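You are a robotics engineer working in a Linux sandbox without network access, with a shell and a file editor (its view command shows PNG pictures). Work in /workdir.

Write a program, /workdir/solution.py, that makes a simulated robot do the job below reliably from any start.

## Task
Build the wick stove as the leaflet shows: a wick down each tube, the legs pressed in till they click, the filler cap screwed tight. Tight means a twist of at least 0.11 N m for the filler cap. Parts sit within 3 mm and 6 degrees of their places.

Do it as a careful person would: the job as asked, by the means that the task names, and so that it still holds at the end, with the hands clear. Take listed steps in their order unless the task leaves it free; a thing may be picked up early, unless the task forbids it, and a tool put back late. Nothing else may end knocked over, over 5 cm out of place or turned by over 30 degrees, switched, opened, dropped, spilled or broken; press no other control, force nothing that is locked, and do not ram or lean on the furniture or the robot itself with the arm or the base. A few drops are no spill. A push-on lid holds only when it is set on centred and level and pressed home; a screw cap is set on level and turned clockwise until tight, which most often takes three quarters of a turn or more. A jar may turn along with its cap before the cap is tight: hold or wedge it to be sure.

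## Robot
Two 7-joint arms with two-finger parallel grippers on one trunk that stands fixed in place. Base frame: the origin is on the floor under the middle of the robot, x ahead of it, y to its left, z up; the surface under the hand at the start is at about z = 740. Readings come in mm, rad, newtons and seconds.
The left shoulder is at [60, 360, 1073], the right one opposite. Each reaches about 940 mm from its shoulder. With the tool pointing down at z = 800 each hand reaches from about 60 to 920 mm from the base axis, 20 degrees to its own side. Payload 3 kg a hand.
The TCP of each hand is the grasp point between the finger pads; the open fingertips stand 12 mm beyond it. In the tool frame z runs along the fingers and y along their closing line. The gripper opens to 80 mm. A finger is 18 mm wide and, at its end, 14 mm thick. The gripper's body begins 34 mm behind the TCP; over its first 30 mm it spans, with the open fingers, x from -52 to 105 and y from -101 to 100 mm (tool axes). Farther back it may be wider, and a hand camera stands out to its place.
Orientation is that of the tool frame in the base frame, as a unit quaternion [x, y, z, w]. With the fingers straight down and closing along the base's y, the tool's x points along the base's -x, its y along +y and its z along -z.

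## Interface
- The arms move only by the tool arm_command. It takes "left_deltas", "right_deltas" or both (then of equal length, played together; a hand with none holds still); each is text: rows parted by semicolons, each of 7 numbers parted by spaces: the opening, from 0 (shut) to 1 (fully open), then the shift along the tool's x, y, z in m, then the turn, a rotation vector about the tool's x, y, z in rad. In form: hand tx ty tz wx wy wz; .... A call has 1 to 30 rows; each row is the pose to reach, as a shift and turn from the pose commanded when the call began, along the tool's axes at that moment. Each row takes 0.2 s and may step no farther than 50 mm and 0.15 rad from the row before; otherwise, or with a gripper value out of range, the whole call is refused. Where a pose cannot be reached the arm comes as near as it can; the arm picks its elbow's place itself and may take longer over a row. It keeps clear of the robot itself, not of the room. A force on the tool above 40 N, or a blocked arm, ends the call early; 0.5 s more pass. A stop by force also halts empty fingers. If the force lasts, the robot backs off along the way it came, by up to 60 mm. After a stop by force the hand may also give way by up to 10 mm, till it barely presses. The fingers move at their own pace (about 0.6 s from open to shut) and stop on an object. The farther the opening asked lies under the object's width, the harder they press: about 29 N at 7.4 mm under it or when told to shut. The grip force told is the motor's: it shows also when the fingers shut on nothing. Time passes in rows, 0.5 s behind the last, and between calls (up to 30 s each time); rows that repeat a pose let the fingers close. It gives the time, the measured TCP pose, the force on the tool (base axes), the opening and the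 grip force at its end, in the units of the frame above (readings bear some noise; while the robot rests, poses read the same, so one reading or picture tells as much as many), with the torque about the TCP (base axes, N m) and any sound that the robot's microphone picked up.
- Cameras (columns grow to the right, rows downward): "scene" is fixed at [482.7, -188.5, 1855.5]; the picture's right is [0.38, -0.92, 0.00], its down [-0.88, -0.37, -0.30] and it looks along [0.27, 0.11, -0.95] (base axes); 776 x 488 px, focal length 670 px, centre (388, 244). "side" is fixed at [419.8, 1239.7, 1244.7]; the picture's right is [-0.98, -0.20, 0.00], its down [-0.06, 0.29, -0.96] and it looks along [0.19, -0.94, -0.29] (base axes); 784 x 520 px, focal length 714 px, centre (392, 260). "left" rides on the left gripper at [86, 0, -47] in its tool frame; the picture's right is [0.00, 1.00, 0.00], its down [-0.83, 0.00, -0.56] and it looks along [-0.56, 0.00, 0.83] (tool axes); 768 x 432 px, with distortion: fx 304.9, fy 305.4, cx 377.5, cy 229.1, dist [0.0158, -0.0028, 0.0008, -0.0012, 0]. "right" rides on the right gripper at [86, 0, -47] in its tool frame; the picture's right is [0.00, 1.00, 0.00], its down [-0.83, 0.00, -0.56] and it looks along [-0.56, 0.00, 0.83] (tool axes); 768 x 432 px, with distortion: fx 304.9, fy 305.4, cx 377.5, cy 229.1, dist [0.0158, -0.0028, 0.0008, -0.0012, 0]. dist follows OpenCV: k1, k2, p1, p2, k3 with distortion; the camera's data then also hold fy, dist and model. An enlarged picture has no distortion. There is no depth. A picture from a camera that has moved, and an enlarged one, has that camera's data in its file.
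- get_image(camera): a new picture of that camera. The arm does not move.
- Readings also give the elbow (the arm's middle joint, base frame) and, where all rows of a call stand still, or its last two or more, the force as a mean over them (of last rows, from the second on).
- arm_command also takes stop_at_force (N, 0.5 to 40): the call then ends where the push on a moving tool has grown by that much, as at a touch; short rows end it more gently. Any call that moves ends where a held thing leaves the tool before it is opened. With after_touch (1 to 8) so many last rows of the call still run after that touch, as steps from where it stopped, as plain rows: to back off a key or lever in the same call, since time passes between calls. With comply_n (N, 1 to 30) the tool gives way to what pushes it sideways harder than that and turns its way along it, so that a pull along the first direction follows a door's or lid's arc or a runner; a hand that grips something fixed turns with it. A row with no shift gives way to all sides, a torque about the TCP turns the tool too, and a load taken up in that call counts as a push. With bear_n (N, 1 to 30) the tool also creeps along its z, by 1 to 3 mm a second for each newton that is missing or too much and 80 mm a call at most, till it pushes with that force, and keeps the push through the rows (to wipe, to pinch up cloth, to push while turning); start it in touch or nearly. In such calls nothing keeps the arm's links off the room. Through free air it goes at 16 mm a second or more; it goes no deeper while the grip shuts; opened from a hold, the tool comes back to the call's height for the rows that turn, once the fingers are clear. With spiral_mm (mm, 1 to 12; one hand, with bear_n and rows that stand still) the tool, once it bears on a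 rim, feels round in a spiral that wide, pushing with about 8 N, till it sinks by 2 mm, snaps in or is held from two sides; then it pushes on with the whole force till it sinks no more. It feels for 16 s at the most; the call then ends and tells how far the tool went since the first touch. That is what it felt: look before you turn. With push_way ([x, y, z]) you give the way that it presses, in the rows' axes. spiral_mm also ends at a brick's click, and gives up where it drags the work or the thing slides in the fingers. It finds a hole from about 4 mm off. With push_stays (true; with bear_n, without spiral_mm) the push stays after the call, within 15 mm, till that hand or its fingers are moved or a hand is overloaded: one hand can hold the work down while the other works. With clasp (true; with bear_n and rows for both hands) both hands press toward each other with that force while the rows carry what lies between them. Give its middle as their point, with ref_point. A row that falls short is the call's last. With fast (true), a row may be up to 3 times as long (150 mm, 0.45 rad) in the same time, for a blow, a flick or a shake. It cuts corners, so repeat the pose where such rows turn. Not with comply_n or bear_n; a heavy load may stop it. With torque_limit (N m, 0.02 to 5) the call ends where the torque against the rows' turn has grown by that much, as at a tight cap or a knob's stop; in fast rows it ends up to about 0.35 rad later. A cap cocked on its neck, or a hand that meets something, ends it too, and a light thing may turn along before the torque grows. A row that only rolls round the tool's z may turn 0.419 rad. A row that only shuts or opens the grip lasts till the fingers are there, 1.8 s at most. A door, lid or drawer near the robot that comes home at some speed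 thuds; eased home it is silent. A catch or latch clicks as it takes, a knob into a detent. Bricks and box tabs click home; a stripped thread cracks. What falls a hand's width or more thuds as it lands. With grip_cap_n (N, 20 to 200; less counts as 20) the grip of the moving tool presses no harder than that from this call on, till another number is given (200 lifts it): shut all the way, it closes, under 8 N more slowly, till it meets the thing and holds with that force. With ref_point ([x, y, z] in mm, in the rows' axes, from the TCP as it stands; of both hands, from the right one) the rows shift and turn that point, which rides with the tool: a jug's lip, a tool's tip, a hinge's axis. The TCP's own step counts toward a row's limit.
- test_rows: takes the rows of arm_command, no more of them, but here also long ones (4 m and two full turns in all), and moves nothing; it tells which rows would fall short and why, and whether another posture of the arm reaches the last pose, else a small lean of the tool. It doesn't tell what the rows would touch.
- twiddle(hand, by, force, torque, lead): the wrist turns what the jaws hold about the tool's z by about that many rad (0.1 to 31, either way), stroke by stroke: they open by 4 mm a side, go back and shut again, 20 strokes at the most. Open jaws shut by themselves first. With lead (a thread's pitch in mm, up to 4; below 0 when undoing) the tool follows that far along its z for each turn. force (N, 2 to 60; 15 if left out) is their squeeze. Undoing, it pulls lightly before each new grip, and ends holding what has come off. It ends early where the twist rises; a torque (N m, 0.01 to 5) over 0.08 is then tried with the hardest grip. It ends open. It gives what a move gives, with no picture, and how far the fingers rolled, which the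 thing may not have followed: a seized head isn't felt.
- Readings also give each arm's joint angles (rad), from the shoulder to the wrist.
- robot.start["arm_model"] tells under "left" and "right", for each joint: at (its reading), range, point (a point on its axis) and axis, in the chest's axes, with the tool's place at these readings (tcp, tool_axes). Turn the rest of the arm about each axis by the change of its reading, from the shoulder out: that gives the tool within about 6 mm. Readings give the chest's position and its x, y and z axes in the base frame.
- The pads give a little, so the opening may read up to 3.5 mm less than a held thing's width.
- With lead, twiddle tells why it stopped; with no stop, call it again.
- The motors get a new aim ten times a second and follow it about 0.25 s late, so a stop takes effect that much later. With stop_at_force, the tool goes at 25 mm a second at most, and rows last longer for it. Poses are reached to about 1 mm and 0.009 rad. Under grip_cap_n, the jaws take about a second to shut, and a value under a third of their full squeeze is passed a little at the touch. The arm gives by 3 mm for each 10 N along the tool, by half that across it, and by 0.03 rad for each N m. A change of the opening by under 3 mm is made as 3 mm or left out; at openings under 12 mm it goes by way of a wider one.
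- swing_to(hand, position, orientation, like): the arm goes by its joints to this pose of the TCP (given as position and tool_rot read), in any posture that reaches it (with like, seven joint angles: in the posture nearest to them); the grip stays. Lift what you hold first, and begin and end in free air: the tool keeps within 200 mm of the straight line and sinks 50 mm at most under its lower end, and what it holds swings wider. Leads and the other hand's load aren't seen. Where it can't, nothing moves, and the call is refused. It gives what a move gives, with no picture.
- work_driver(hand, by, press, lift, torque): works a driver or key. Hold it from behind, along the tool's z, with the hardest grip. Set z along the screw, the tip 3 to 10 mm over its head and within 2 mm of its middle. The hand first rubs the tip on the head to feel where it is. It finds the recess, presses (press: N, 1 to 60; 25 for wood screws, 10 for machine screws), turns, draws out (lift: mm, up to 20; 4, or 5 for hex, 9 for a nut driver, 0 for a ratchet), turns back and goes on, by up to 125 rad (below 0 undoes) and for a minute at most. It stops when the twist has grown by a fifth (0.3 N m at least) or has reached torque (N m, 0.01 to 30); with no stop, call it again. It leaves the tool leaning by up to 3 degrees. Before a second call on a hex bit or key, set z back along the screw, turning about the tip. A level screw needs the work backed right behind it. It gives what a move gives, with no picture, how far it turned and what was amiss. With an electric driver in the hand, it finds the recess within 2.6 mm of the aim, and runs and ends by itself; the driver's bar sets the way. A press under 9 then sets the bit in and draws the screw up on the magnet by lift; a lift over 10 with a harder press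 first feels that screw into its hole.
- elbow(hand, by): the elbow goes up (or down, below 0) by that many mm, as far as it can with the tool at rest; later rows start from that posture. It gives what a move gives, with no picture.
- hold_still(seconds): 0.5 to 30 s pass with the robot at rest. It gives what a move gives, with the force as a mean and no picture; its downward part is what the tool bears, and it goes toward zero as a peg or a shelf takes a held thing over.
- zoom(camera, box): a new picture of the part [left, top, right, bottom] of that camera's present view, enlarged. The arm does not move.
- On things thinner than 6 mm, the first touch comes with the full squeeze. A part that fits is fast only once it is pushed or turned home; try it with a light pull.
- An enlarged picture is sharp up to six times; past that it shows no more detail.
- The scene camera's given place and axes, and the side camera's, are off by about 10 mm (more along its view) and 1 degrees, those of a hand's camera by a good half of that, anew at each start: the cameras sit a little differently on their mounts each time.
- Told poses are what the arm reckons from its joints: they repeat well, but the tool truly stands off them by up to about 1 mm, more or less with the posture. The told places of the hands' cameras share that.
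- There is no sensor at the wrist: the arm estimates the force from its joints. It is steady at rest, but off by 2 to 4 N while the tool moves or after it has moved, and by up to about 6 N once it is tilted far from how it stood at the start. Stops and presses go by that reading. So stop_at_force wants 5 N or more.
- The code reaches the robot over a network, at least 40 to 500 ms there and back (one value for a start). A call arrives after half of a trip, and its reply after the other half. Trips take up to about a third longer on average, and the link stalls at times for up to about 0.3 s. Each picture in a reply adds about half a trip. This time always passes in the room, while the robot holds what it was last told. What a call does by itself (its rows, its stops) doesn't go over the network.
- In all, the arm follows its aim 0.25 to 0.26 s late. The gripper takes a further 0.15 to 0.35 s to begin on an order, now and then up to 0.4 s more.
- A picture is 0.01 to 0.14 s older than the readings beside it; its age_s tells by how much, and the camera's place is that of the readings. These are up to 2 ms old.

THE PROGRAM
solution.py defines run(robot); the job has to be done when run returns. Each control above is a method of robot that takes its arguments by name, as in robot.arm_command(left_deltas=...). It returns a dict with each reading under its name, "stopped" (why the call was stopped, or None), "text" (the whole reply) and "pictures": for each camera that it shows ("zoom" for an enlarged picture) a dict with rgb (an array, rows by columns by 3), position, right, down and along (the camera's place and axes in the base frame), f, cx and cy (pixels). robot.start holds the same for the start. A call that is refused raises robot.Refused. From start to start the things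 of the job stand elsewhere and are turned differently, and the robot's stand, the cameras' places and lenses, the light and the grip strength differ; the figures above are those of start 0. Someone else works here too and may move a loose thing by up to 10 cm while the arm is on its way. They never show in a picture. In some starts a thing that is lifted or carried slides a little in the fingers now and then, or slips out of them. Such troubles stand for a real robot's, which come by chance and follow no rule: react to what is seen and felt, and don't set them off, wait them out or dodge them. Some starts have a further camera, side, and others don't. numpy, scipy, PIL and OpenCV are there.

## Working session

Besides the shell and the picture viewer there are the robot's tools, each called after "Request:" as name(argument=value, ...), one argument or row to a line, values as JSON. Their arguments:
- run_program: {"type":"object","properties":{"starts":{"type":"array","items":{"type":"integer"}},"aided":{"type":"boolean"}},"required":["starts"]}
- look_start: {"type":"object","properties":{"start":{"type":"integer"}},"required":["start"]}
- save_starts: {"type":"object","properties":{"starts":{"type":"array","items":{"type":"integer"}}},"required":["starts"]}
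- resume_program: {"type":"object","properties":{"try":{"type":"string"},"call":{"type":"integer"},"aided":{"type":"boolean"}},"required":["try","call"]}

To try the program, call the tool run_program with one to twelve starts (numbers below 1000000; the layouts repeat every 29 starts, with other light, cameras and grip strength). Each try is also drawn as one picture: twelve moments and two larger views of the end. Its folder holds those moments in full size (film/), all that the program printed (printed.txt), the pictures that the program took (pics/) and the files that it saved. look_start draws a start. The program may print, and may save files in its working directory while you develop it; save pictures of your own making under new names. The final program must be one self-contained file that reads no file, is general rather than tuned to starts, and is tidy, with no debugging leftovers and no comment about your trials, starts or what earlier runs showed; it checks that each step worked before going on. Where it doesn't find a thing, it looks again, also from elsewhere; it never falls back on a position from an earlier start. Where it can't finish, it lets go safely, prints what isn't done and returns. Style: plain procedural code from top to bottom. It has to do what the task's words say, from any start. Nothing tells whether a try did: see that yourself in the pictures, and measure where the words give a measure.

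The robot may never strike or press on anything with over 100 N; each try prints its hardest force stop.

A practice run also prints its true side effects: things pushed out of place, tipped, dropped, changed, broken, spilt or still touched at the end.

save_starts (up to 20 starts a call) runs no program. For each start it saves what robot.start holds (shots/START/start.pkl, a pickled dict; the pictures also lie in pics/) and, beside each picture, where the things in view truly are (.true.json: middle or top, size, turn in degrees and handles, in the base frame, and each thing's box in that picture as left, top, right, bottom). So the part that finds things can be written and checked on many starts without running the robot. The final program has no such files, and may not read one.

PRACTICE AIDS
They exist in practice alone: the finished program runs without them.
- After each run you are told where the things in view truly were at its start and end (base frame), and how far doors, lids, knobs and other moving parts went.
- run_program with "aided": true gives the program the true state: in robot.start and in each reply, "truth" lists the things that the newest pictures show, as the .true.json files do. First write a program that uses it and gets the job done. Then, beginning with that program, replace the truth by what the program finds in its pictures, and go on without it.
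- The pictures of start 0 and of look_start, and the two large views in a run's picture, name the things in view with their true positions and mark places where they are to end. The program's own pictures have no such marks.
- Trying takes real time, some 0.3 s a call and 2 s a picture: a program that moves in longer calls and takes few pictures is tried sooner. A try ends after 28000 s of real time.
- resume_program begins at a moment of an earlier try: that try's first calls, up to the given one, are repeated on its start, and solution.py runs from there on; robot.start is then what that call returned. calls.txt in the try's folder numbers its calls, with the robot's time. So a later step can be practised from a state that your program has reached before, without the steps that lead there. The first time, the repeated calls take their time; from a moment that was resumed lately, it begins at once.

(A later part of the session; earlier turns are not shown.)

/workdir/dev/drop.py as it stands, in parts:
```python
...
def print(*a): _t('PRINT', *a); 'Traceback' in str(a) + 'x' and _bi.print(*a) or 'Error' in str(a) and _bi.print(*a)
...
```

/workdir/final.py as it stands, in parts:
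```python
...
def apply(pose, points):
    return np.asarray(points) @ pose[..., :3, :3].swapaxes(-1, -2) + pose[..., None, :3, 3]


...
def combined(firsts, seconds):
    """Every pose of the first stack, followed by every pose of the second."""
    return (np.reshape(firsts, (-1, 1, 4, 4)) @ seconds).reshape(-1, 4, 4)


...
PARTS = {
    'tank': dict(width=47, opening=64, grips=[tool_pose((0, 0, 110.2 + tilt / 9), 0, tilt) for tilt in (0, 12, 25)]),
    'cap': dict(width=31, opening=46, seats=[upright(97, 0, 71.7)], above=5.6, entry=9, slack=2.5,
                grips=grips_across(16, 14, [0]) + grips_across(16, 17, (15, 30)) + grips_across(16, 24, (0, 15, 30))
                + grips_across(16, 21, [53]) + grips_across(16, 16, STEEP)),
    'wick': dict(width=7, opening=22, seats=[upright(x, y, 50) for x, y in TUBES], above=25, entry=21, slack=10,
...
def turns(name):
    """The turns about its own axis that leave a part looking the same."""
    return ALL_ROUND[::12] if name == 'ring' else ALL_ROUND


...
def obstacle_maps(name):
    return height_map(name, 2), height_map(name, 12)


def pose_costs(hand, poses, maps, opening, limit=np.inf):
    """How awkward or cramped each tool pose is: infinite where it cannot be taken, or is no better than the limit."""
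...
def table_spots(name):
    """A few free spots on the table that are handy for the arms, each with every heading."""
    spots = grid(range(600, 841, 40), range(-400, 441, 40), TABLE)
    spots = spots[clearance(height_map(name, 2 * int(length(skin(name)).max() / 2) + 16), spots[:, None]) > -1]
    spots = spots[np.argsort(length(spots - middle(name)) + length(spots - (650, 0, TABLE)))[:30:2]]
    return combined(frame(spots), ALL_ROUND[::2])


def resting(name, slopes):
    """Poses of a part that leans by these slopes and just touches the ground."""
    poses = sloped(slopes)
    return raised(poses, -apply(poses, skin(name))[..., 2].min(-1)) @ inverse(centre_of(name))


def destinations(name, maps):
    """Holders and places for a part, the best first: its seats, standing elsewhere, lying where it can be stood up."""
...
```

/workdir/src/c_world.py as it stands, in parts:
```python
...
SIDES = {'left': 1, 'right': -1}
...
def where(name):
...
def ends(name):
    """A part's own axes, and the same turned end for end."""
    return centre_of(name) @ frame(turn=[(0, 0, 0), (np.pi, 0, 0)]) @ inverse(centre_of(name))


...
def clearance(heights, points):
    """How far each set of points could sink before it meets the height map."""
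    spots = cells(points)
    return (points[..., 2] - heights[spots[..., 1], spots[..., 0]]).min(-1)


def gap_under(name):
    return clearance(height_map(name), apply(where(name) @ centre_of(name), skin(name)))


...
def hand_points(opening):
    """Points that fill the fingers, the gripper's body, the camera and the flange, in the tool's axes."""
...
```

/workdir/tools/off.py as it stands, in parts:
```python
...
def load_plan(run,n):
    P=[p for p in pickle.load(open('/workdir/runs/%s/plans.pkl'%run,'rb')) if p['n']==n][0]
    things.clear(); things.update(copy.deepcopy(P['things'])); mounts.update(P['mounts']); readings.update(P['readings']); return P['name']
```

```bash
cd /workdir && cat src/d_arm.py src/f_look.py
```

```text
# ---------------------------------------------------------------- reach

def shoulder(hand):
    return np.add(readings['chest position'], readings['arm_model'][hand]['point'][0])


def bearing(hand, position):
    way = np.subtract(position, shoulder(hand))
    return np.arctan2(way[..., 1], way[..., 0])


def nearer_hand(position):
    return min(SIDES, key=lambda hand: length(position - shoulder(hand)))


def tool_pose(position, heading, tilt):
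    """Fingers down and camera toward heading; a tilt (degrees) swings the fingers forward and the camera up."""
    return upright(*position, heading) @ sloped(-tilt) @ np.diag([1, -1, -1, 1])


def facing(hand, position, tilt, swivel=0):
    """A tool pose with the camera away from the shoulder, or swivelled outward from there (degrees)."""
    return tool_pose(position, bearing(hand, position) + SIDES[hand] * np.radians(swivel), tilt)


def lean_and_swivel(hand, pose):
    axis = np.cross(-UP, pose[..., :3, 2])
    lean = unit(axis) * np.arctan2(length(axis), -pose[..., 2, 2])[..., None]
    swivel = np.degrees(yaw_of(frame(turn=-lean) @ pose) - bearing(hand, pose[..., :3, 3])) * SIDES[hand]
    return lean, (swivel + 45) % 360 - 45


def outward(hand, pose):
    """How much of the tool's lean is straight away from the shoulder."""
    return (pose[..., :2, 2] * unit(pose[..., :2, 3] - shoulder(hand)[:2])).sum(-1)


def sideways(hand, pose):
    return length(pose[..., :2, 2]) - outward(hand, pose)


def wrist_bend(hand, pose):
    """About how far the wrist is bent (rad). While it is nearly straight, the arm steers the tool poorly."""
    way = pose[..., :3, 3] - shoulder(hand)
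    return 0.002 * length(way[..., :2]) + 0.0018 * way[..., 2] - 1.6 * outward(hand, pose) - 0.13


def easy(hand, pose):
    """Whether the arm takes this pose in its plain posture, elbow up and forearm untwisted."""
    lean, swivel = lean_and_swivel(hand, pose)
    return (abs(swivel - 135) < 152) & (length(lean) < 0.66) & (sideways(hand, pose) < 0.3)


def overreach(hand, pose):
    flange = pose[..., :3, 3] - 207 * pose[..., :3, 2] - shoulder(hand)
    return np.hypot(length(np.cross(flange, pose[..., :3, 2])) - 88, (flange * pose[..., :3, 2]).sum(-1)) - 709


def within_reach(hand, pose, spare=0):
    """The same tool pose, drawn in toward the shoulder if it is too far out."""
    pose = pose.copy()
    for _ in range(5):
        excess = np.maximum(0, overreach(hand, pose) + spare)
        pose[..., :2, 3] -= unit(pose[..., :2, 3] - shoulder(hand)[:2]) * excess[..., None]
    return pose


def arm_layout(hand, angles):
    """For each row of joint angles: a point on each joint's axis, these axes, and the tool's pose."""
    model = readings['arm_model'][hand]
    pose, points, axes = frame([readings['chest position']] * len(angles)), [], []
    for turn, point, axis in zip((angles - model['at']).T, np.array(model['point']), np.array(model['axis'])):
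        points.append(apply(pose, [point])[:, 0])
        axes.append(pose[:, :3, :3] @ axis)
        pose = pose @ frame(point, turn[:, None] * axis) @ frame(-point)
    tool = frame(model['tcp'], turn_of(np.transpose(model['tool_axes'])))
    return np.stack(points, 1), np.stack(axes, 1), pose @ tool


def solve_arm(hand, poses, angles):
    """Joint angles for these tool poses, starting from a guess, and whether they reach them."""
    low, high = (np.array(readings['arm_model'][hand]['range']) + (0.2, -0.2)).T
    for fade in np.linspace(1, 0, 25):
        points, axes, tools = arm_layout(hand, angles)
        error = np.c_[(poses - tools)[:, :3, 3] / 300, turn_of(poses @ inverse(tools))]
        slopes = np.concatenate([np.cross(axes, tools[:, None, :3, 3] - points) / 300, axes], 2)
        springs = fade * np.array([0, 0, 0.02, 0, 0.002, 0, 0])
        pull = slopes @ error[..., None] - (springs * angles)[..., None]
        step = np.linalg.solve(slopes @ slopes.swapaxes(1, 2) + np.diag(springs + 0.01), pull)[..., 0]
        angles = angles + step / np.maximum(1, 2 * abs(step[:, :6]).max(1, keepdims=True))
        angles[:, :6] = angles[:, :6].clip(low[:6], high[:6])
    angles[:, 6] = (angles[:, 6] - low[6]) % (2 * np.pi) + low[6]
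    return angles, (length(error) < 0.005) & (angles[:, 6] < high[6])


def overhead(hand, pose):
    """The same tool pose at a height where the arm can swing freely."""
    return within_reach(hand, raised(pose, np.maximum(0, TABLE + 370 - pose[..., 2, 3])), 20)


def postures(hand, poses):
    """Joint angles at these poses and overhead of them, and whether the arm gets straight from one to the other."""
    guess = np.tile([0, 0.7, 0, 1.6, 0, 0.9, 0], (len(poses), 1))
    guess[:, 0] = -bearing(hand, poses[:, :3, 3])
    guess[:, 6] = -yaw_of(inverse(arm_layout(hand, guess)[2]) @ poses)
    below, reached = solve_arm(hand, poses, guess)
    above, reached_above = solve_arm(hand, overhead(hand, poses), below)
    return below, above, reached & reached_above & (abs(above - below).max(1) < 1.5)


# ---------------------------------------------------------------- moving

def command(robot, hand, poses, **options):
    """Take the tool through these poses. Give the reason if it was stopped."""
    rows = [(openings[hand] / 80, *step[:3, 3] / 1000, *turn_of(step)) for step in inverse(where(hand)) @ poses]
    text = ';'.join(' '.join(f'{value:.6f}' for value in row) for row in rows)
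    take_note(hand, robot.arm_command(**{hand + '_deltas': text}, **options))
    return readings['stopped']


def take_note(hand, reply):
    readings.update(reply)
    heard.update(sound for sound in ('snap', 'thud') if sound in reply['text'])
    for name in held_by(hand):
        if readings[hand + '_width'] < 1.5 or 'left the tool' in reply['text']:
            lose(name)
            raise Trouble(f'the {name} slipped out of the {hand} hand')


def path(hand, goal, stride):
    """Poses along a straight line, the wrist turning the way round that keeps it off its limit."""
    start = where(hand)
    (first_lean, first_swivel), (last_lean, last_swivel) = lean_and_swivel(hand, start), lean_and_swivel(hand, goal)
    swivels = np.radians(np.unwrap([first_swivel, last_swivel], discont=325, period=360)) * SIDES[hand]
    first = np.r_[start[:3, 3], first_lean, bearing(hand, start[:3, 3]) + swivels[0]]
    last = np.r_[goal[:3, 3], last_lean, bearing(hand, goal[:3, 3]) + swivels[1]]
    count = 1 + int(max(apart(start, goal) / stride, length((last - first)[3:]) / 0.125))
    return [within_reach(hand, frame(step[:3], step[3:6]) @ tool_pose((0, 0, 0), step[6], 0))
            for step in np.linspace(first, last, count + 1)[1:]]


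def move(robot, hand, goal, stride=35):
    poses = path(hand, goal, stride)
    stopped = command(robot, hand, poses[:22])
    if stopped or apart(where(hand), poses[:22][-1]) > 6 or angle_between(where(hand), poses[:22][-1]) > 0.06:
        raise Trouble(f'the {hand} arm did not get there: {stopped or "out of its reach"}')
    if len(poses) > 22:
        move(robot, hand, goal, stride)


def feel(robot, hand, goal, force=7):
    """Go down slowly, stop at a touch, and leave no push behind."""
    stopped = command(robot, hand, path(hand, goal, max(3, apart(where(hand), goal) / 28)), stop_at_force=force)
    short = where(hand)[2, 3] - goal[2, 3]
    if short > 2 and not stopped:
        command(robot, hand, [raised(where(hand), short)])


def set_jaws(robot, hand, opening):
    openings[hand] = opening
    command(robot, hand, [where(hand)] * 2)
    return readings[hand + '_width']


def aloft(hand, pose):
    """The same tool pose, raised until the hand and its load pass over everything on the table."""
    load = [apply(inverse(where(hand)), outline(name)) for name in held_by(hand)]
    lowest = apply(pose, np.vstack([hand_points(80), *load]))[:, 2].min()
    highest = max([TABLE + 137] + [outline(name)[:, 2].max() for name in held_by('room') + ['tank']])
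    return raised(pose, max(0, highest + (60 if held_by('nowhere') else 25) - lowest))


def rise(robot, hand):
    if apart(where(hand), aloft(hand, where(hand))) > 2:
        move(robot, hand, aloft(hand, where(hand)), 20)


def swing(robot, hand, goal):
    """Change the arm's posture, high above the table, for one that suits the goal."""
    command(robot, hand, path(hand, overhead(hand, where(hand)), 25))
    above, angles = overhead(hand, goal), postures(hand, goal[None])[1][0]
    take_note(hand, robot.swing_to(hand=hand, position=above[:3, 3].tolist(), like=angles.tolist(),
                                   orientation=Rotation.from_rotvec(turn_of(above)).as_quat().tolist()))


def travel(robot, hand, goal, opening=None):
    """Go up, across and down to the goal."""
    rise(robot, hand)
    here, angles = where(hand), np.abs(readings[hand + '_joint angles'])
    plain = easy(hand, here) and easy(hand, goal) and max(angles[2], angles[4]) < 1.3
    if not plain and (apart(aloft(hand, goal), here) > 60 or angle_between(here, goal) > 0.3):
        swing(robot, hand, goal)
    openings[hand] = opening or openings[hand]
    if apart(goal, aloft(hand, goal)) > 2:
        move(robot, hand, aloft(hand, goal))
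    move(robot, hand, goal)


def park(robot, hand):
    rest = facing(hand, (600, 20 + 400 * SIDES[hand], TABLE + 320), 20)
    if apart(where(hand), rest) > 10:
        travel(robot, hand, aloft(hand, rest))


def make_way(robot, hand):
    park(robot, 'left' if hand == 'right' else 'right')


# ---------------------------------------------------------------- looking

LOOKOUTS = [('left', 620, 230), ('right', 620, -230), ('left', 780, 300), ('right', 760, -300),
            ('left', 560, 420), ('left', 560, 60), ('right', 560, -380), ('right', 730, -60)]


def find(robot, names, hands=tuple(SIDES)):
    """Go from lookout to lookout until these things are seen standing on the table."""
    for hand, x, y in LOOKOUTS:
        if hand in hands and set(names) - set(known()):
            make_way(robot, hand)
            travel(robot, hand, facing(hand, (x, y, TABLE + 350), 36), None if held_by(hand) else 80)
            view = take_view(robot, hand)
            for name in names:
                if name not in known():
                    search(view, name)


def look(robot, hand, name):
    """Measure a thing on the table anew. Give the view if it still is where it was noted; else look for it."""
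    before = where(name)
    view = take_view(robot, hand, outline(name))
    span = 30 if hand not in mounts else 0 if kind(name) in BLOCKS else 9
    littered = name == 'tank' and set(held_by('nowhere')) & set(ORDER)
    if settle(view, name, span, 0.1)[0] >= (0.43 if littered else 0.55):
        return view if length(middle(name) - middle(name, before)) < 4 or hand not in mounts else None
    note(name, before, 'nowhere')
    if before[2, 2] > 0.99 and before[2, 3] < TABLE + 2 and not search(take_view(robot, hand), name):
        find(robot, [name], list(mounts) or [hand])
    if name not in known():
        raise Trouble(f'the {name} is not where it was')
    return None


def calibrate(robot, hand):
    """Work out how the hand's camera sits on its mount, from views of the tank from three sides."""
    sightings, plate = [], upright(z=100)
    make_way(robot, hand)
    for tilt, swivel, back, height in ((30, 0, 35, 200), (0, 90, 0, 205), (0, 180, 0, 205)):
        spot = where('tank')[:3, 3] + UP * height
        spot[:2] -= unit(spot[:2] - shoulder(hand)[:2]) * back
        travel(robot, hand, within_reach(hand, facing(hand, spot, tilt, swivel)), 80)
        view = look(robot, hand, 'tank')
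        if not view:
            raise Trouble('the tank has moved')
        sightings.append((view['camera'], inverse(view['camera']) @ where('tank') @ plate))
    guess = [0, 0, 0, 0, 0, 0, *where('tank')[:2, 3], yaw_of(where('tank'))]
    result = least_squares(mismatch, guess, x_scale='jac', args=(sightings, plate))
    if abs(result.fun).max() > 1.5:
        raise Trouble(f'the views of the tank from the {hand} camera do not agree')
    mounts[hand] = frame(result.x[:3], result.x[3:6])
    note('tank', upright(*result.x[6:8], TABLE, result.x[8]))


def mismatch(values, sightings, plate):
    back = inverse(upright(*values[6:8], TABLE, values[8]) @ plate)
    errors = [back @ camera @ frame(values[:3], values[3:6]) @ seen for camera, seen in sightings]
    return np.ravel([(*error[:3, 3], *turn_of(error) * 200) for error in errors])


def measure_held(robot, hand, name):
    """Measure how a part sits in the fingers, where it may slide and swing. Tell whether it sits about as noted."""
    tool, before = where(hand), where(name)
    view = take_view(robot, hand, np.vstack([outline(name), outline(name) - 15 * UP]))
    edges, results = in_sight(view, edges_of(name), before), []
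    if len(edges) < 12:
        return True
    sinks = np.arange(-33, 5, 1.5)
    shifts = frame(apply(upright(yaw=yaw_of(tool)), grid(np.arange(-9, 10, 1.5), 0, sinks)))
    swung = combined(shifts, tool @ sloped(np.arange(-36, 37, 2)) @ things[name][1])
    for poses, doubt in ((before[None], 0), (raised(before, sinks), 0.06), (swung, 0.12)):
        note(name, best_poses([view], thinned(edges, 80), poses, 1.2, 1)[0])
        support, _ = fit([view], name, IN_HAND, (2.5, 1.5, 1, 0.7), tool)
        score = support + agreement(view, edges, where(name)[None], 0.7)[0] - 0.6 * angle_between(before, where(name))
        results.append((score - doubt, support, where(name)))
    _, support, pose = max(results, key=lambda result: result[0])
    note(name, pose if support > 0.5 else before)
    if support < 0.3:
        raise Trouble(f'the {name} is not seen in the fingers')
    return apart(before, where(name)) < 5 and angle_between(before, where(name)) < 0.08


def lookouts_at(hand, spot):
    """Tool poses that show a spot from four sides, keeping off the leaflet and the walls."""
    ahead, poses = upright(*spot[:2], TABLE + 240, bearing(hand, spot)), []
    for x, y, tilt in ((-120, -90, 36), (-120, 90, 36), (20, 90, 10), (20, -90, 10)):
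        position = apply(ahead, [(x, y, 0)])[0].clip((500, -410, 0), (820, 430, 2000))
        poses.append(within_reach(hand, aloft(hand, facing(hand, position, tilt)), 10))
    return poses


def views_of(robot, spot, span):
    hand, views = nearer_hand(spot), []
    make_way(robot, hand)
    for pose in lookouts_at(hand, spot):
        travel(robot, hand, pose, 80)
        views.append(take_view(robot, hand, spot + grid((-span, span), (-span, span), (-20, 20))))
    return views


def find_fallen(robot, name, holes):
    """Look for a part that may lie any way up or stand in one of these holes, first where it was last."""
    last = np.r_[middle(name)[:2], TABLE]
    spots = grid((660, 900), range(-450, 600, 260), TABLE)
    for spot in [last, *spots[np.argsort(length(spots - last))]]:
        if search_fallen(views_of(robot, spot, 200), name, np.vstack([resting_poses(name, spot), holes])):
            spot, guess = middle(name), where(name)
            views = views_of(robot, spot, length(skin(name)).max())
            if search_fallen(views, name, np.vstack([resting_poses(name, spot, 12, 2), [guess]])):
                x, y, z = where(name)[:3, 2]
                if not SHAPES[kind(name)]['repeats']:
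                    note(name, upright(*where(name)[:3, 3], np.arctan2(y, x)) @ sloped(np.degrees(np.arccos(z))))
                if abs(gap_under(name)) < 2:
                    note(name, raised(where(name), -gap_under(name)))
                return
            note(name, frame(last), 'nowhere')
    raise Trouble(f'the {name} is nowhere to be seen')


def sits(robot, name, seats):
    """Tell whether a part is seen in one of these seats on the tank, from where a hand is or else from other sides."""
    spot = middle(name, where('tank') @ seats[0])
    hand = min(SIDES, key=lambda side: length(where(side)[:3, 3] - spot))
    for attempt in range(5):
        things[name] = 'tank', seats[0]
        if attempt or length(where(hand)[:2, 3] - spot[:2]) > 80 or not easy(hand, where(hand)):
            make_way(robot, hand)
            travel(robot, hand, lookouts_at(hand, middle('tank'))[attempt - 2], 80)
        view = look(robot, hand, 'tank')
        for seat in seats if view else []:
            things[name] = 'tank', seat
            support, count = fit([view], name, IN_SEAT)
            if support > 0.66 and count >= 20 and off_place(name, 'tank', seat) < 2.7:
                return True
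    lose(name)
    return False


def off_place(name, holder, place):
    """How far a part is from a place on a holder; 2 degrees of lean count as 1 mm."""
    pose = where(holder) @ place
    lean = length(pose[:3, 2] - where(name)[:3, 2])
    turn = angle_between(pose, where(name)) if SHAPES[kind(name)]['repeats'] else lean
    return max(length(middle(name, pose) - middle(name)), np.degrees(turn) / 2)
```

```bash
cd /workdir && cat src/e_sight.py src/z_dev.py; cat tools/mkdrop.sh; cat tmp/r6.py tmp/r5.py; cat tools/off.py
```

```text
# ---------------------------------------------------------------- fitting shapes to pictures

CAMERA = np.array([[0, -0.827, -0.562, 86], [1, 0, 0, 0], [0, -0.562, 0.827, -47], [0, 0, 0, 1]])
# How freely a fit may shift a thing along x, y and z, and turn it about them.
ON_TABLE = (10, 10, 0, 0, 0, 0.1)
ANY_WAY = (20, 20, 20, 0.1, 0.1, 0.1)
IN_HAND = (1.5, 1, 1.5, 0.01, 0.02, 0.02)
IN_SEAT = (1, 1, 3, 0.02, 0.02, 0.02)


def take_view(robot, hand, points=None):
    """A picture from a hand's camera, enlarged to these points if there are any."""
    lens = robot.start['pictures'][hand]
    size = np.array(lens['rgb'].shape[1::-1])
    low, high = 0 * size, size
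    if points is not None:
        points = apply(inverse(where(hand) @ CAMERA @ mounts.get(hand, np.eye(4))), points)
        pixels = points[:, :2] / points[:, 2:].clip(20) * lens['f'] + (lens['cx'], lens['cy'])
        low, high = (pixels.min(0) - 25).clip(0, size - 80), (pixels.max(0) + 25).clip(80, size)
    return make_view(hand, robot.zoom(camera=hand, box=[int(value) for value in (*low, *high)])['pictures']['zoom'])


def make_view(hand, picture):
    axes = np.c_[picture['right'], picture['down'], picture['along']]
    red, green, blue = cv2.split(np.float32(picture['rgb']) + 20)
    half = readings[hand + '_width'] / 2
    fingers = [(x, side * (half + y), 0, radius, bottom, top) for side in (1, -1) for x, y, radius, bottom, top
               in ((-6, 4.5, 4, -9, 13), (6, 4.5, 4, -9, 13), (0, 11, 10.5, -9, 13), (0, 15, 14, -40, -9))]
    return dict(hand=hand, tool=where(hand), fingers=fingers,
                camera=frame(picture['position'], turn_of(axes)) @ mounts.get(hand, np.eye(4)),
                f=picture['f'], centre=np.float32([picture['cx'], picture['cy']]),
                tones=cv2.merge([(red + green + blue) / 3, 1.5 * (red - green), 1.2 * (green - blue)]))


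def project(view, edges, poses):
    """The edges' pixels, their normals in the picture, and their points in the camera's axes."""
    seen_from, edges = np.float32(inverse(view['camera']) @ poses), np.float32(edges)
    points, tangents = apply(seen_from, edges[:, :3]), edges[:, 3:6] @ seen_from[..., :3, :3].swapaxes(-1, -2)
    normals = unit(np.cross(points, tangents))
    points += normals * edges[:, 6:]
    return points[..., :2] / points[..., 2:].clip(1) * view['f'] + view['centre'], unit(normals[..., :2]), points


def framed(view, pixels):
    return ((pixels > 3) & (pixels < np.array(view['tones'].shape[1::-1]) - 4)).all(-1)


def sample(image, pixels):
    return cv2.remap(image, np.float32(pixels), None, cv2.INTER_LINEAR, borderMode=cv2.BORDER_REPLICATE)


def behind(view, points, pose, solids):
    camera = inverse(pose) @ view['camera']
    eye, rays = camera[:3, 3], points @ camera[:3, :3].T
    hidden = np.zeros(len(points), bool)
    for x, y, inner, outer, bottom, top in solids:
        offset = eye[:2] - (x, y)
        ends = np.sort(((bottom + 0.2, top - 0.2) - eye[2:]) / (rays[:, 2:] + 1e-9)).clip(0, 1)
        nearest = (-rays[:, :2] @ offset / (length(rays[:, :2]) ** 2 + 1e-9)).clip(*ends.T)
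        radii = length(offset + np.c_[ends, nearest][..., None] * rays[:, None, :2])
        hidden |= (ends[:, 0] < ends[:, 1]) & (radii.min(1) < outer - 0.3) & (radii.max(1) > inner + 0.3)
    return hidden


def in_sight(view, edges, pose):
    """Those of the edges that neither the fingers nor any known thing hides."""
    pixels, _, points = project(view, edges, pose)
    shown = framed(view, pixels) & ~behind(view, points, view['tool'], view['fingers'])
    for name in known():
        shown &= ~behind(view, points, where(name), SHAPES[kind(name)]['solids'])
    return edges[shown]


def edges_of(name, whole=False):
    """The edges of a thing in its own axes; with whole, also those of the parts that sit in it."""
    rows = []
    for member in family(name) if whole else [name]:
        pose, edges = inverse(where(name)) @ where(member), SHAPES[kind(member)]['edges']
        rows.append(np.c_[apply(pose, edges[:, :3]), edges[:, 3:6] @ pose[:3, :3].T, edges[:, 6]])
    return np.vstack(rows)


def edge_offsets(view, pixels, normals, reach):
    """How far along each normal the picture has a like edge, and whether it has one within reach."""
    blur = max(0.8, reach / 8)
    tones = cv2.GaussianBlur(view['tones'], (0, 0), blur)
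    offsets = np.linspace(-reach, reach, 33)
    spots = pixels[:, None] + normals[:, None] * offsets[:, None]
    light = sample(tones, spots)[..., 0].mean(1, keepdims=True)
    across, along = [length(sample(tones, spots + step) - sample(tones, spots - step)) / light
                     for step in (0.7 * blur * normals[:, None], 0.7 * blur * normals[:, None, ::-1] * (1, -1))]
    before, here, after = across[:, :-2], across[:, 1:-1], across[:, 2:]
    peaks = (here >= before) & (here > after) & (here > np.maximum(0.03, 1.7 * along[:, 1:-1]))
    exact = offsets[1:-1] + peaks * reach / 32 * (before - after) / np.minimum(before - 2 * here + after, -1e-6)
    best = np.arange(len(pixels)), np.argmax(peaks * np.sqrt(here) * np.exp(-(exact / reach) ** 2), 1)
    return exact[best], peaks[best]


def misfit(view, edges, pose, pivot, reach):
    """Per edge: how a shift and turn about the pivot moves it, how far off it is, if it is seen, and a pixel's size."""
    pixels, normals, points = project(view, edges, pose)
    grain = points[:, 2] / view['f']
    offsets, found = edge_offsets(view, pixels, normals, max(2, reach / grain.mean()))
    camera = inverse(pivot) @ view['camera']
    pulls = np.c_[normals, -(normals * points[:, :2]).sum(1) / points[:, 2]] @ camera[:3, :3].T
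    return np.c_[pulls, np.cross(apply(camera, points), pulls)], offsets * grain, found, grain


def fit(views, name, freedom, reaches=(2.5, 1.5, 1, 0.8), pivot=None, whole=False):
    """Move a thing's noted pose onto its edges in the pictures. Give the share of them that match, and their count."""
    pivot = frame(middle(name)) if pivot is None else pivot
    sights = [(view, in_sight(view, edges_of(name, whole), where(name))) for view in views]
    sights = [(view, edges) for view, edges in sights if len(edges) >= 12]
    if not sights:
        return 0, 0
    stiffness, total = (np.array(freedom) + 1e-6) ** -2.0, np.zeros(6)
    for reach in reaches:
        misfits = [misfit(view, edges, where(name), pivot, reach) for view, edges in sights]
        slopes, offsets, found, grain = map(np.concatenate, zip(*misfits))
        step, noise = np.zeros(6), np.maximum(0.7 * grain, reach / 3)
        for _ in range(5):
            weighted = slopes.T * found / (noise ** 2 + (offsets - slopes @ step) ** 2) / 4
            step = np.linalg.solve(weighted @ slopes + np.diag(stiffness), weighted @ offsets - stiffness * total)
        total += step
        note(name, pivot @ frame(step[:3], step[3:]) @ inverse(pivot) @ where(name))
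    return np.mean(found & (abs(offsets - slopes @ step) < np.maximum(grain, 0.5))), len(found)


def agreement(view, edges, poses, tolerance):
    """For each of many poses, how well the picture's edges run along the shape's."""
    depth = np.median(project(view, edges, thinned(poses, 50))[2][..., 2])
    blur = max(0.8, 0.4 * tolerance * view['f'] / max(depth, 80))
    tones = cv2.GaussianBlur(view['tones'], (0, 0), blur)
    gx, gy = cv2.Sobel(tones, -1, 1, 0, scale=blur / 8), cv2.Sobel(tones, -1, 0, 1, scale=blur / 8)
    xx, yy, xy = (gx * gx).sum(2), (gy * gy).sum(2), (gx * gy).sum(2)
    ways = cv2.merge([xx - yy, 2 * xy]) / (xx + yy + (0.025 * tones[..., 0]) ** 2)[..., None]
    ways = cv2.GaussianBlur(ways, (0, 0), blur)
    ways[[0, -1]] = ways[:, [0, -1]] = 0
    scores = []
    for batch in np.array_split(poses, 1 + len(poses) // 2000):
        pixels, normals, _ = project(view, edges, batch)
        (nx, ny), (cosine, sine) = normals.T, sample(ways, pixels).T
        scores.append((cosine * (nx * nx - ny * ny) + sine * 2 * nx * ny).mean(0))
    return np.concatenate(scores)


def best_two(scores):
    """The mean of the two best views' scores, since a thing may be hidden in the others."""
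    return np.sort(scores, 0)[-2:].mean(0)


def best_poses(views, edges, poses, tolerance, count):
    """The poses that agree best with the views, the best first."""
    if not len(poses):
        return poses
    return poses[np.argsort(-best_two([agreement(view, edges, poses, tolerance) for view in views]))[:count]]


def evidence(views, name, poses, tolerance):
    """For poses close to the noted one: how much the edges in sight speak for each, or else against it."""
    total = np.zeros(len(poses))
    for view in views:
        edges = in_sight(view, edges_of(name), where(name))
        if len(edges):
            total += len(edges) * (agreement(view, edges, poses, tolerance) - 0.3)
    return total


def colour_mask(view, name):
    """Where the picture has the colour of this thing."""
    _, low, high = COLOURS[kind(name)]
    light, red, yellow = cv2.split(cv2.GaussianBlur(view['tones'], (0, 0), 1))
    colours = cv2.merge([light / np.median(light), red / light, yellow / light])
    return np.float32(((colours > low) & (colours < high)).all(2))


def colour_fits(view, name):
    if kind(name) not in COLOURS:
        return True
    pixels = project(view, in_sight(view, COLOURS[kind(name)][0], where(name)), where(name))[0]
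    return len(pixels) > 0 and sample(colour_mask(view, name), pixels[None]).mean() > 0.45


# ---------------------------------------------------------------- finding things in pictures

def settle(view, name, span, turn):
    """Fit a thing that is within span and turn of its noted pose, at the same height."""
    calibrated, centre = view['hand'] in mounts, centre_of(name)
    edges = in_sight(view, edges_of(name, True), where(name))
    if len(edges) < 20:
        return 0, 0
    yaws, lifts = np.arange(-turn, turn + 0.01, 0.05), [0] if calibrated else range(-24, 25, 6)
    poses = poses_around(where(name) @ centre, span, 3, yaws, lifts) @ inverse(centre)
    note(name, best_poses([view], edges, best_poses([view], thinned(edges, 60), poses, 3, 1000), 3, 1)[0])
    if not calibrated:
        fit([view], name, ANY_WAY, (5, 4, 3))
    return fit([view], name, ON_TABLE if calibrated else ANY_WAY, whole=name.endswith('block'))


def find_neck(view):
    """Of the three ways in which the tank fits the picture, take the one that puts its neck, bare or capped, right."""
    poses = where('tank') @ upright(yaw=np.radians([0, 120, 240]))
    scores = np.max([agreement(view, mark, poses, 1) for mark in (NECK, bevel(97, 0, 94, 14, 15.9, 3))], 0)
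    note('tank', poses[scores.argmax()])
    return scores.max() > 0.4


def search(view, name):
    """Look all over the picture for a thing that stands upright on the table, and note where it is."""
    repeats, heights, before = SHAPES[kind(name)]['repeats'], height_map(name), things[name]
    note(name, upright(*view['camera'][:2, 3], TABLE, yaw_of(before[1])), 'room')
    edges = edges_of(name, True)
    concentric = abs((edges[:, :2] * edges[:, 3:5]).sum(1)) < 1
    edges = edges[(edges[:, 2] > 12) & (concentric | (repeats == 2))]
    poses = poses_around(where(name), 600, 5, np.arange(-1.55, 1.6, 0.1) if repeats == 2 else [0])
    tops = project(view, np.array([[0, 0, edges[:, 2].max(), 1, 0, 0, 0]]), poses)[0][:, 0]
    poses = poses[framed(view, tops) & (clearance(heights, poses[:, None, :3, 3]) > -1)]
    poses = best_poses([view], thinned(edges, 300), best_poses([view], thinned(edges, 30), poses, 5, 8000), 5, 8000)
    best, best_support = before, 0.62
    for pose in distinct(poses, 4):
        note(name, pose)
        support, count = settle(view, name, 6, 0.1 if repeats in (0, 2) else np.pi / 3)
        support *= min(1, count / (0.4 * len(edges_of(name)))) * colour_fits(view, name)
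        if support > best_support and (name != 'tank' or find_neck(view)):
            best, best_support = things[name], support
    things[name] = best
    return best is not before


def distinct(poses, count):
    """The first few poses that differ from each other."""
    chosen = []
    while len(poses) and len(chosen) < count:
        chosen.append(poses[0])
        poses = poses[apart(poses, poses[0]) + 30 * length(poses[:, :3, 2] - poses[0, :3, 2]) > 15]
    return chosen


def resting_poses(name, spot, span=160, step=4):
    """The poses near a spot in which a fallen part could have come to rest, on the table or on other things."""
    slopes, ways = np.arange(0, 181, 7.5), np.radians(np.arange(0, 360, 7.5))
    turns, points = combined(upright(yaw=ways), sloped(slopes)), skin(name)
    size, rim = 2 * span // step, 120 // step
    xs, ys = (spot[axis] - span + step * np.arange(-rim, size + rim) for axis in (0, 1))
    ground = np.float32(-clearance(height_map(name), grid(xs, ys, 0)[:, None])).reshape(len(ys), len(xs))
    windows = np.lib.stride_tricks.sliding_window_view(ground, (size, size))
    levels = []
    for turn in turns:
        x, y, z = np.float32(apply(turn, points)).T
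        under = windows[np.int32(np.round(y / step)) + rim, np.int32(np.round(x / step)) + rim]
        levels.append((under - z[:, None, None]).max(0))
    levels = np.reshape(levels, (len(ways), len(slopes), -1))
    stable = levels < minimum_filter(levels, (1, 3, 1)) + 0.3
    stable[16 if SHAPES[kind(name)]['repeats'] else 1:, [0, -1]] = False
    way, slope, cell = np.nonzero(stable)
    poses = np.float32(turns)[way * len(slopes) + slope]
    poses[:, :3, 3] = grid(xs[rim:-rim], ys[rim:-rim], 0)[cell] + np.outer(levels[stable], UP)
    return poses @ np.float32(inverse(centre_of(name)))


def search_fallen(views, name, poses):
    """Of these poses, note the one in which the part best fits the views, and tell whether there is one."""
    spots, edges, centre = thinned(COLOURS[kind(name)][0], 6), edges_of(name), centre_of(name)
    masks, shares = [colour_mask(view, name) for view in views], []
    for batch in np.array_split(poses, 1 + len(poses) // 20000):
        shares += [best_two([sample(mask, project(view, spots, batch)[0]).mean(1) for view, mask in zip(views, masks)])]
    poses = best_poses(views, thinned(edges, 40), poses[np.concatenate(shares) > 0.4], 4, 3000)
    nudges = np.random.default_rng(0).normal(size=(500, 6)) * (2, 2, 2, 0.07, 0.07, 0.7 * (name == 'ring'))
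    nudges = centre @ frame(nudges[:, :3], nudges[:, 3:] * (1, 1, 0)) @ upright(yaw=nudges[:, 5]) @ inverse(centre)
    lengthwise = raised(np.eye(4), np.linspace(-0.2, 0.2, 41) * SHAPES[kind(name)]['height'])
    best, most = things[name], 0
    for pose in distinct(best_poses(views, edges, poses, 4, 3000), 8):
        note(name, best_poses(views, edges, pose @ nudges, 2.5, 1)[0], 'room')
        fit(views, name, ANY_WAY, (4, 3, 2))
        for way_up in where(name) @ ends(name):
            note(name, way_up)
            note(name, way_up @ lengthwise[evidence(views, name, way_up @ lengthwise, 1.5).argmax()])
            support, count = fit(views, name, ANY_WAY)
            weight = evidence(views, name, where(name)[None], 0.7)[0] * (1 if abs(gap_under(name)) < 2 else 0.6)
            if support > 0.6 and count >= 30 and weight > most:
                best, most = things[name], weight
    things[name] = best
    return most > 0


# ---------------- development harness (not part of the final program) ----------------
import pickle as _pk, copy as _cp, traceback as _tb, time as _tm, builtins as _bi
_L = dict(views=[], truth=None, log=open('trace.txt', 'w'), n=0, tag='', hook=None)
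_TN = {'tank': 'stove tank', 'ring': 'pan ring', 'large sleeve': 'large burner sleeve', 'small sleeve': 'small burner sleeve',
       'cap': 'filler cap', 'leg block': 'leg block', 'wick block': 'wick block', 'wick': 'cotton wick', 'leg': 'stove leg'}
def _t(*a): _bi.print('%3d %6.1f' % (_L['n'], readings.get('t', 0)), *a, file=_L['log'], flush=True)
def print(*a): _t('PRINT', *a); _bi.print('#%d' % _L['n'], *[str(x)[:700] for x in a])
def _r(x, n=1): return np.round(np.array(x, float), n).tolist()
def _state(): return dict(things=_cp.deepcopy(things), mounts=dict(mounts), openings=dict(openings), heard=set(heard),
                          readings={k: v for k, v in readings.items() if k not in ('pictures', 'truth')})
class _Robot:
    def __init__(s, r): s._r = r; s.start = r.start; s.Refused = r.Refused
    def __getattr__(s, name):
        def f(**k):
            r = getattr(s._r, name)(**k); _L['n'] += 1
            if r.get('pictures'): _L['truth'] = r.get('truth')
            else:
                h = k.get('hand') or ('left' if 'left_deltas' in k else 'right')
                if h + '_position' in r:
                    st = [x.name for x in _tb.extract_stack()[:-1] if x.name not in ('command', 'send_rows', 'f', 'run', '_run', 'fit_part', '<module>', '_run_code', '_run_module_as_main')][-3:]
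                    _t('/'.join(st), h[0], r[h + '_position'], 'F', r[h + '_ft_force'], 'Mz', r[h + '_moment'][2], 'w', r[h + '_width'], 'g', r[h + '_grasp_force'],
                       'q', _r(r[h + '_joint angles']), 'STOP ' + r['stopped'] if r['stopped'] else '', *[l for l in r['text'].split('\n') if 'heard' in l])
            return r
        return f
def _true(name):
    c = middle(name); T = [t for t in _L['truth'] or [] if t['name'] == _TN[kind(name)]]
    if not T: return None, None
    t = min(T, key=lambda t: length(t['centre'] - c)); return t, t['centre'] - c
def _err(name):
    if name not in known(): return 'lost'
    t, e = _true(name)
    return 'at %s tilt %.0f' % (_r(middle(name), 0), np.degrees(np.arccos(where(name)[2, 2].clip(-1, 1)))) + (' true-est %s tilt %s' % (_r(e), t['tilt']) if t else '')
_take = take_view
def take_view(robot, hand, points=None):
    v = _take(robot, hand, points)
    _L['views'].append(dict(n=_L['n'], hand=hand, truth=_L['truth'], tag='', stack=[x.name for x in _tb.extract_stack()[-6:-1]], **_state()))
    return v
def _wrap(fn, i, show=False):
    def f(*a, **k):
        t0 = _tm.process_time(); r = fn(*a, **k)
        if 'search' not in [x.name for x in _tb.extract_stack()]:
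            (print if show else _t)('  ' + fn.__name__, a[i], '' if r is None else _r(r, 2), _err(a[i]), '%.0fs' % (_tm.process_time() - t0))
        return r
    return f
settle, search, search_fallen, sits = (_wrap(f, 1) for f in (settle, search, search_fallen, sits))
measure_held, find_fallen = _wrap(measure_held, 2), _wrap(find_fallen, 1)
_plan = plan
def plan(name):
    t0 = _tm.process_time(); r = _plan(name)
    _L.setdefault('plans', []).append(dict(n=_L['n'], name=name, **_state()))
    if not r: return r
    g = r[1]
    _t('  plan', name, r[0], 'tilt %.0f' % np.degrees(np.arctan2(g[0, 2], -g[2, 2])), r[2], _r(np.unique(r[3][:, 2, 2].round(1))), '%.1fs' % (_tm.process_time() - t0))
    return r
_recover = recover
def recover(robot, name):
    if 'truth' in robot.start:
        robot.get_image(camera='scene')
        _t(' truly', [(t['centre'], t['tilt']) for t in _L['truth'] or [] if t['name'] == _TN[kind(name)] and (t['tilt'] > 3 or kind(name) not in BLOCKS)])
    _recover(robot, name)
_run = run
def run(robot):
    t0 = _tm.process_time()
    try: _run(_Robot(robot))
    except Exception: print(_tb.format_exc()[-700:])
    _pk.dump(_L.get('plans'), open('plans.pkl', 'wb')); _pk.dump(_L['views'], open('views.pkl', 'wb')); print('cpu %.0f s, %d views' % (_tm.process_time() - t0, len(_L['views'])))
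cd /workdir; python -c "
import sys
open('tmp/drop_gen.py','w').write(open('dev/drop.py').read() % (repr(sys.argv[2:]), int(sys.argv[1])))" "$@"; bash build.sh tmp/drop_gen.py
exec(open('tools/off.py').read())
for run,n in (('019_start41',77),('019_start43',109),('018_start43',79)):
    V=logged(run); i=max(i for i,L in enumerate(V) if L['n']<=n); name='cap'
    views=[load(L) for L in V[i-(3 if run[2]=='9' else 2):i+1]]
    print(search_fallen(views,name,np.vstack([resting_poses(name,middle(name),12,2),[where(name)]])),where(name)[2,2].round(2),middle(name),end=' ')
    p=plan(name); print(p and (p[0],p[1][:3,2],p[2]))
exec(open('tools/off.py').read())
# radial edge strength of the inverted cap by depth
for run,n in (('019_start41',184),('019_start43',84)):
    V=logged(run); i=max(i for i,L in enumerate(V) if L['n']<=n); views=[load(L) for L in V[i-3:i+1]]; load_plan(run,n)
    best=[]
    for z in np.arange(-1,24,.5):
        for r in np.arange(9,17,.2):
            best.append((np.mean([agreement(v,circle(0,0,z,r),where('cap')[None],.35)[0] for v in views]),z,r)) if (z<4 or abs(r-11)<.7) and z<21 else 0
    best.sort(reverse=True); out=[]
    for b in best:
        if all(abs(b[1]-o[1])>2.5 or abs(b[2]-o[2])>1.1 for o in out): out.append(b)
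    print(np.array(out[:5]).round(2).tolist())
name=load_plan('019_start41',184); maps=obstacle_maps(name)
for h,pl in destinations(name,maps): print(h,len(pl))
print(np.unique(pl[:,:2,3].round(-1),axis=0).tolist()[:8], np.degrees(yaw_of(pl[::6]@sloped(90))).round()[:12])
for rank,grip in enumerate(combined(ends(name),PARTS['cap']['grips'])):
    poses=where(name)@turns(name)@grip; t=pose_costs('left',poses,maps,46); t[poses[:,2,0]<-.3]=np.inf
    if t.min()<np.inf: s=pose_costs('left',pl@grip,maps,46).reshape(-1,6).min(0); print(rank,t.min().round(1),s,(pl@grip)[:6,2,2],clearance(maps[0],apply((pl@grip)[:6],hand_points(46))))
"""offline access to logged views:  exec(open('tools/off.py').read())"""
import sys,glob,json,pickle,os,copy,time
exec(''.join(open(f).read() for f in sorted(glob.glob('/workdir/src/[a-y]_*.py'))))
np.set_printoptions(precision=2,suppress=True,linewidth=200)
TN={'tank':'stove tank','ring':'pan ring','large sleeve':'large burner sleeve','small sleeve':'small burner sleeve','cap':'filler cap','leg block':'leg block','wick block':'wick block','wick':'cotton wick','leg':'stove leg'}
HH={'tank':52,'ring':15.5,'large sleeve':35,'small sleeve':36,'cap':11,'leg block':15,'wick block':13,'wick':31.5,'leg':65.5}
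def logged(run):
    V=pickle.load(open('/workdir/runs/%s/views.pkl'%run,'rb')); fs=sorted(glob.glob('/workdir/runs/%s/pics/*_zoom.png'%run),key=lambda f:int(os.path.basename(f).split('_')[0]))
    for v,f in zip(V,fs[len(fs)-len(V):] if len(fs)>=len(V) else fs): v['file']=f; v['run']=run
    return [v for v in V if 'file' in v]
def load(L):
    things.clear(); things.update(copy.deepcopy(L['things'])); mounts.clear(); mounts.update(L['mounts']); readings.update(L['readings'])
    c=json.load(open(L['file'][:-4]+'.json')); c['rgb']=cv2.imread(L['file'])[:,:,::-1].copy(); v=make_view(L['hand'],c); v['rgb']=c['rgb']; return v
def true(L,name):
    c=middle(name); T=[t for t in L['truth'] or [] if t['name']==TN[kind(name)]]
    if not T: return None,None
    t=min(T,key=lambda t:length(t['centre']-c)); return t,t['centre']-c
def overlay(v,names,img=None,col=(255,0,255),gamma=.8,label=None):
    if img is None: img=(255*(v['rgb']/255.)**gamma).astype(np.uint8)
    for name in names:
        if name not in known(): continue
        px,n,_=project(v,in_sight(v,edges_of(name),where(name)),where(name))
        for p,m in zip(px,n):
            t=np.array([m[1],-m[0]])*2
            cv2.line(img,tuple(np.round((p-t)*16).astype(int).tolist()),tuple(np.round((p+t)*16).astype(int).tolist()),col,1,cv2.LINE_AA,4)
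    if label: cv2.putText(img,label,(5,22),0,.7,(0,255,255),2)
    return img
def sheet(ims,cols,out='/workdir/tmp/a.png',scale=1):
    ims=[cv2.resize(i,None,fx=scale,fy=scale,interpolation=cv2.INTER_AREA) for i in ims]
    h=max(i.shape[0] for i in ims);w=max(i.shape[1] for i in ims)
    M=np.zeros(((len(ims)+cols-1)//cols*h,cols*w,3),np.uint8)
    for k,i in enumerate(ims): M[k//cols*h:k//cols*h+i.shape[0],k%cols*w:k%cols*w+i.shape[1]]=i
    cv2.imwrite(out,M[:,:,::-1])
def tagged(run,name,tag,d=0):
    V=logged(run); return V[[i for i,v in enumerate(V) if v['tag']==(name,tag)][0]+d]
def load_plan(run,n):
    P=[p for p in pickle.load(open('/workdir/runs/%s/plans.pkl'%run,'rb')) if p['n']==n][0]
    things.clear(); things.update(copy.deepcopy(P['things'])); mounts.update(P['mounts']); readings.update(P['readings']); return P['name']
```

```bash
cd /workdir && cat dev/drop.py; cat > tmp/r7.py <<'E'
exec(open('tools/off.py').read())
name=load_plan('019_start41',184); maps=obstacle_maps(name)
print(where(name), gap_under(name))
for h,pl in destinations(name,maps): print(h,len(pl))
spots=table_spots(name)
for hand in SIDES:
  for rank,grip in enumerate(combined(ends(name),PARTS['cap']['grips'])):
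    poses=where(name)@turns(name)@grip; t=pose_costs(hand,poses,maps,46); t[poses[:,2,0]<-.3]=np.inf
    if t.min()<np.inf:
        print(hand,rank,t.min().round(1))
        for sl in (-97,-90,-83,-76,83,90,97,104):
            al=combined(spots,resting(name,[sl]))
            s=pose_costs(hand,al@grip,maps,46); g=(al@grip)[0]
            print('   ',sl,s.min().round(1),'tilt',np.degrees(np.arctan2(g[2,0],-g[2,2])).round(),'clear',clearance(maps[0],apply((al@grip)[:1],hand_points(46))))
E
python tmp/r7.py
```

```text
# ---- simulated drops (development only): each listed part is let fall at a random point of its carry
_DROP = %s
_rng = None
_set_in, _fit_part, _S = set_in, fit_part, dict(count=0, log='')
_SKIP = [n for n in ORDER if n not in _DROP and '+' + n not in _DROP]
class _End(BaseException): pass
def print(*a): _t('PRINT', *a); 'Traceback' in str(a) + 'x' and _bi.print(*a) or 'Error' in str(a) and _bi.print(*a)
def set_in(robot, hand, name, holder, places):
    global _rng
    _rng = _rng or np.random.default_rng(int(robot.start['pictures']['left']['rgb'].sum()) + %d)
    if name in _DROP and holder == 'tank':
        goals = where(holder) @ places @ inverse(things[name][1])
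        costs = pose_costs(hand, raised(goals, 2), obstacle_maps(name), PARTS[kind(name)]['opening'])
        goal = goals[costs.argmin()]
        if abs(where(name)[2, 2]) < 0.95:      # stand it up first, as a fresh start for the next drop
            holder, places = list(destinations(name, obstacle_maps(name)))[1]
            try: leave(robot, hand, name, holder, _set_in(robot, hand, name, holder, places))
            except Trouble as e:
                if 'out of reach' not in str(e): raise
                _DROP[:] = [n for n in _DROP if n != name]
                return _set_in(robot, hand, name, 'tank', next(destinations(name, None))[1])
            aims.clear(); shunned.clear()
            raise Trouble('STOOD ' + name)
        _DROP.remove(name)
        poses = path(hand, aloft(hand, goal), 35)[:25]
        k = _rng.integers(-2, max(1, len(poses) - 2))
        poses = [where(hand)] * 2 + poses + [poses[-1]] * 3
        rows = [((readings[hand + '_width'] + 8) / 80 if i >= k + 1 else 0, *s[:3, 3] / 1000, *turn_of(s)) for i, s in enumerate(inverse(where(hand)) @ poses)]
        readings.update(robot.arm_command(**{hand + '_deltas': ';'.join(' '.join('%%.6f' %% v for v in r) for r in rows)}))
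        lose(name); aims.clear(); shunned.clear()
        _S['log'] += ' | #%%d %%s' %% (_L['n'], name); _S['count'] = 0
        raise Trouble('DROP ' + name)
    return _set_in(robot, hand, name, holder, places)
def fit_part(robot, name):
    if name in _SKIP: return True
    while True:
        _S['count'] += things[name][0] != 'tank'
        if _S['count'] > 8 or _S['log'].endswith('N N'): _S['log'] += ' GIVE UP'; raise _End()
        try:
            if _fit_part(robot, name): _S['log'] += ' seated'; _S['count'] = 0; return True
            _S['log'] += ' r'
        except (Trouble, robot.Refused) as e:
            print(e); shunned.extend(aims); e = str(e)
            _S['log'] += '' if 'DROP' in e else ' stood' if 'STOOD' in e else ' d' if 'cramped' in e else ' N' if 'nowhere' in e or 'no hand' in e else ' (#%%d %%s)' %% (_L['n'], e[4:50])
        free_hands(robot); survey(robot)
_run0 = _run
def _run(robot):
    try: _run0(robot)
    except _End: pass
    _bi.print(_S['log'])
[[ -0.96  -0.28   0.01 579.39]
 [ -0.28   0.96   0.   237.34]
 [ -0.01  -0.    -1.   762.2 ]
 [  0.     0.     0.     1.  ]] 1.1368683772161603e-13
tank 36
room 1620
room 30
left 11 15.4
    -97 inf tilt 83.0 clear [-111.14]
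    -90 inf tilt 90.0 clear [-119.18]
    -83 inf tilt 97.0 clear [-125.89]
    -76 inf tilt 104.0 clear [-132.25]
    83 inf tilt -97.0 clear [-98.95]
    90 inf tilt -90.0 clear [-91.1]
    97 inf tilt -83.0 clear [-83.72]
    104 inf tilt -76.0 clear [-75.09]
left 12 8.9
    -97 inf tilt 98.0 clear [-126.19]
    -90 inf tilt 105.0 clear [-134.66]
    -83 inf tilt 112.0 clear [-159.61]
    -76 inf tilt 119.0 clear [-178.51]
    83 inf tilt -82.0 clear [-83.44]
    90 inf tilt -75.0 clear [-76.07]
    97 inf tilt -68.0 clear [-65.24]
    104 inf tilt -61.0 clear [-53.44]
left 13 11.5
    -97 inf tilt 113.0 clear [-161.37]
    -90 inf tilt 120.0 clear [-181.81]
    -83 inf tilt 127.0 clear [-197.98]
    -76 inf tilt 134.0 clear [-211.94]
    83 inf tilt -67.0 clear [-64.91]
    90 inf tilt -60.0 clear [-54.76]
    97 inf tilt -53.0 clear [-41.49]
    104 inf tilt -46.0 clear [-27.59]
left 14 1.5
    -97 inf tilt 83.0 clear [-109.92]
    -90 inf tilt 90.0 clear [-119.18]
    -83 inf tilt 97.0 clear [-125.89]
    -76 inf tilt 104.0 clear [-134.67]
    83 inf tilt -97.0 clear [-100.17]
    90 inf tilt -90.0 clear [-91.1]
    97 inf tilt -83.0 clear [-82.5]
    104 inf tilt -76.0 clear [-72.67]
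left 15 5.4
    -97 inf tilt 98.0 clear [-123.94]
    -90 inf tilt 105.0 clear [-134.66]
    -83 inf tilt 112.0 clear [-152.16]
    -76 inf tilt 119.0 clear [-180.2]
    83 inf tilt -82.0 clear [-84.3]
    90 inf tilt -75.0 clear [-76.07]
    97 inf tilt -68.0 clear [-64.39]
    104 inf tilt -61.0 clear [-51.74]
left 16 0.9
    -97 inf tilt 113.0 clear [-152.21]
    -90 inf tilt 120.0 clear [-181.81]
    -83 inf tilt 127.0 clear [-198.83]
    -76 inf tilt 134.0 clear [-213.63]
    83 inf tilt -67.0 clear [-65.76]
    90 inf tilt -60.0 clear [-54.76]
    97 inf tilt -53.0 clear [-40.63]
    104 inf tilt -46.0 clear [-25.9]
left 17 57.2
    -97 inf tilt 136.0 clear [-214.18]
    -90 inf tilt 143.0 clear [-227.01]
    -83 inf tilt 150.0 clear [-252.88]
    -76 inf tilt 157.0 clear [-247.26]
    83 inf tilt -44.0 clear [-26.77]
    90 inf tilt -37.0 clear [-13.35]
    97 10.6 tilt -30.0 clear [2.58]
    104 7.0 tilt -23.0 clear [5.22]
```

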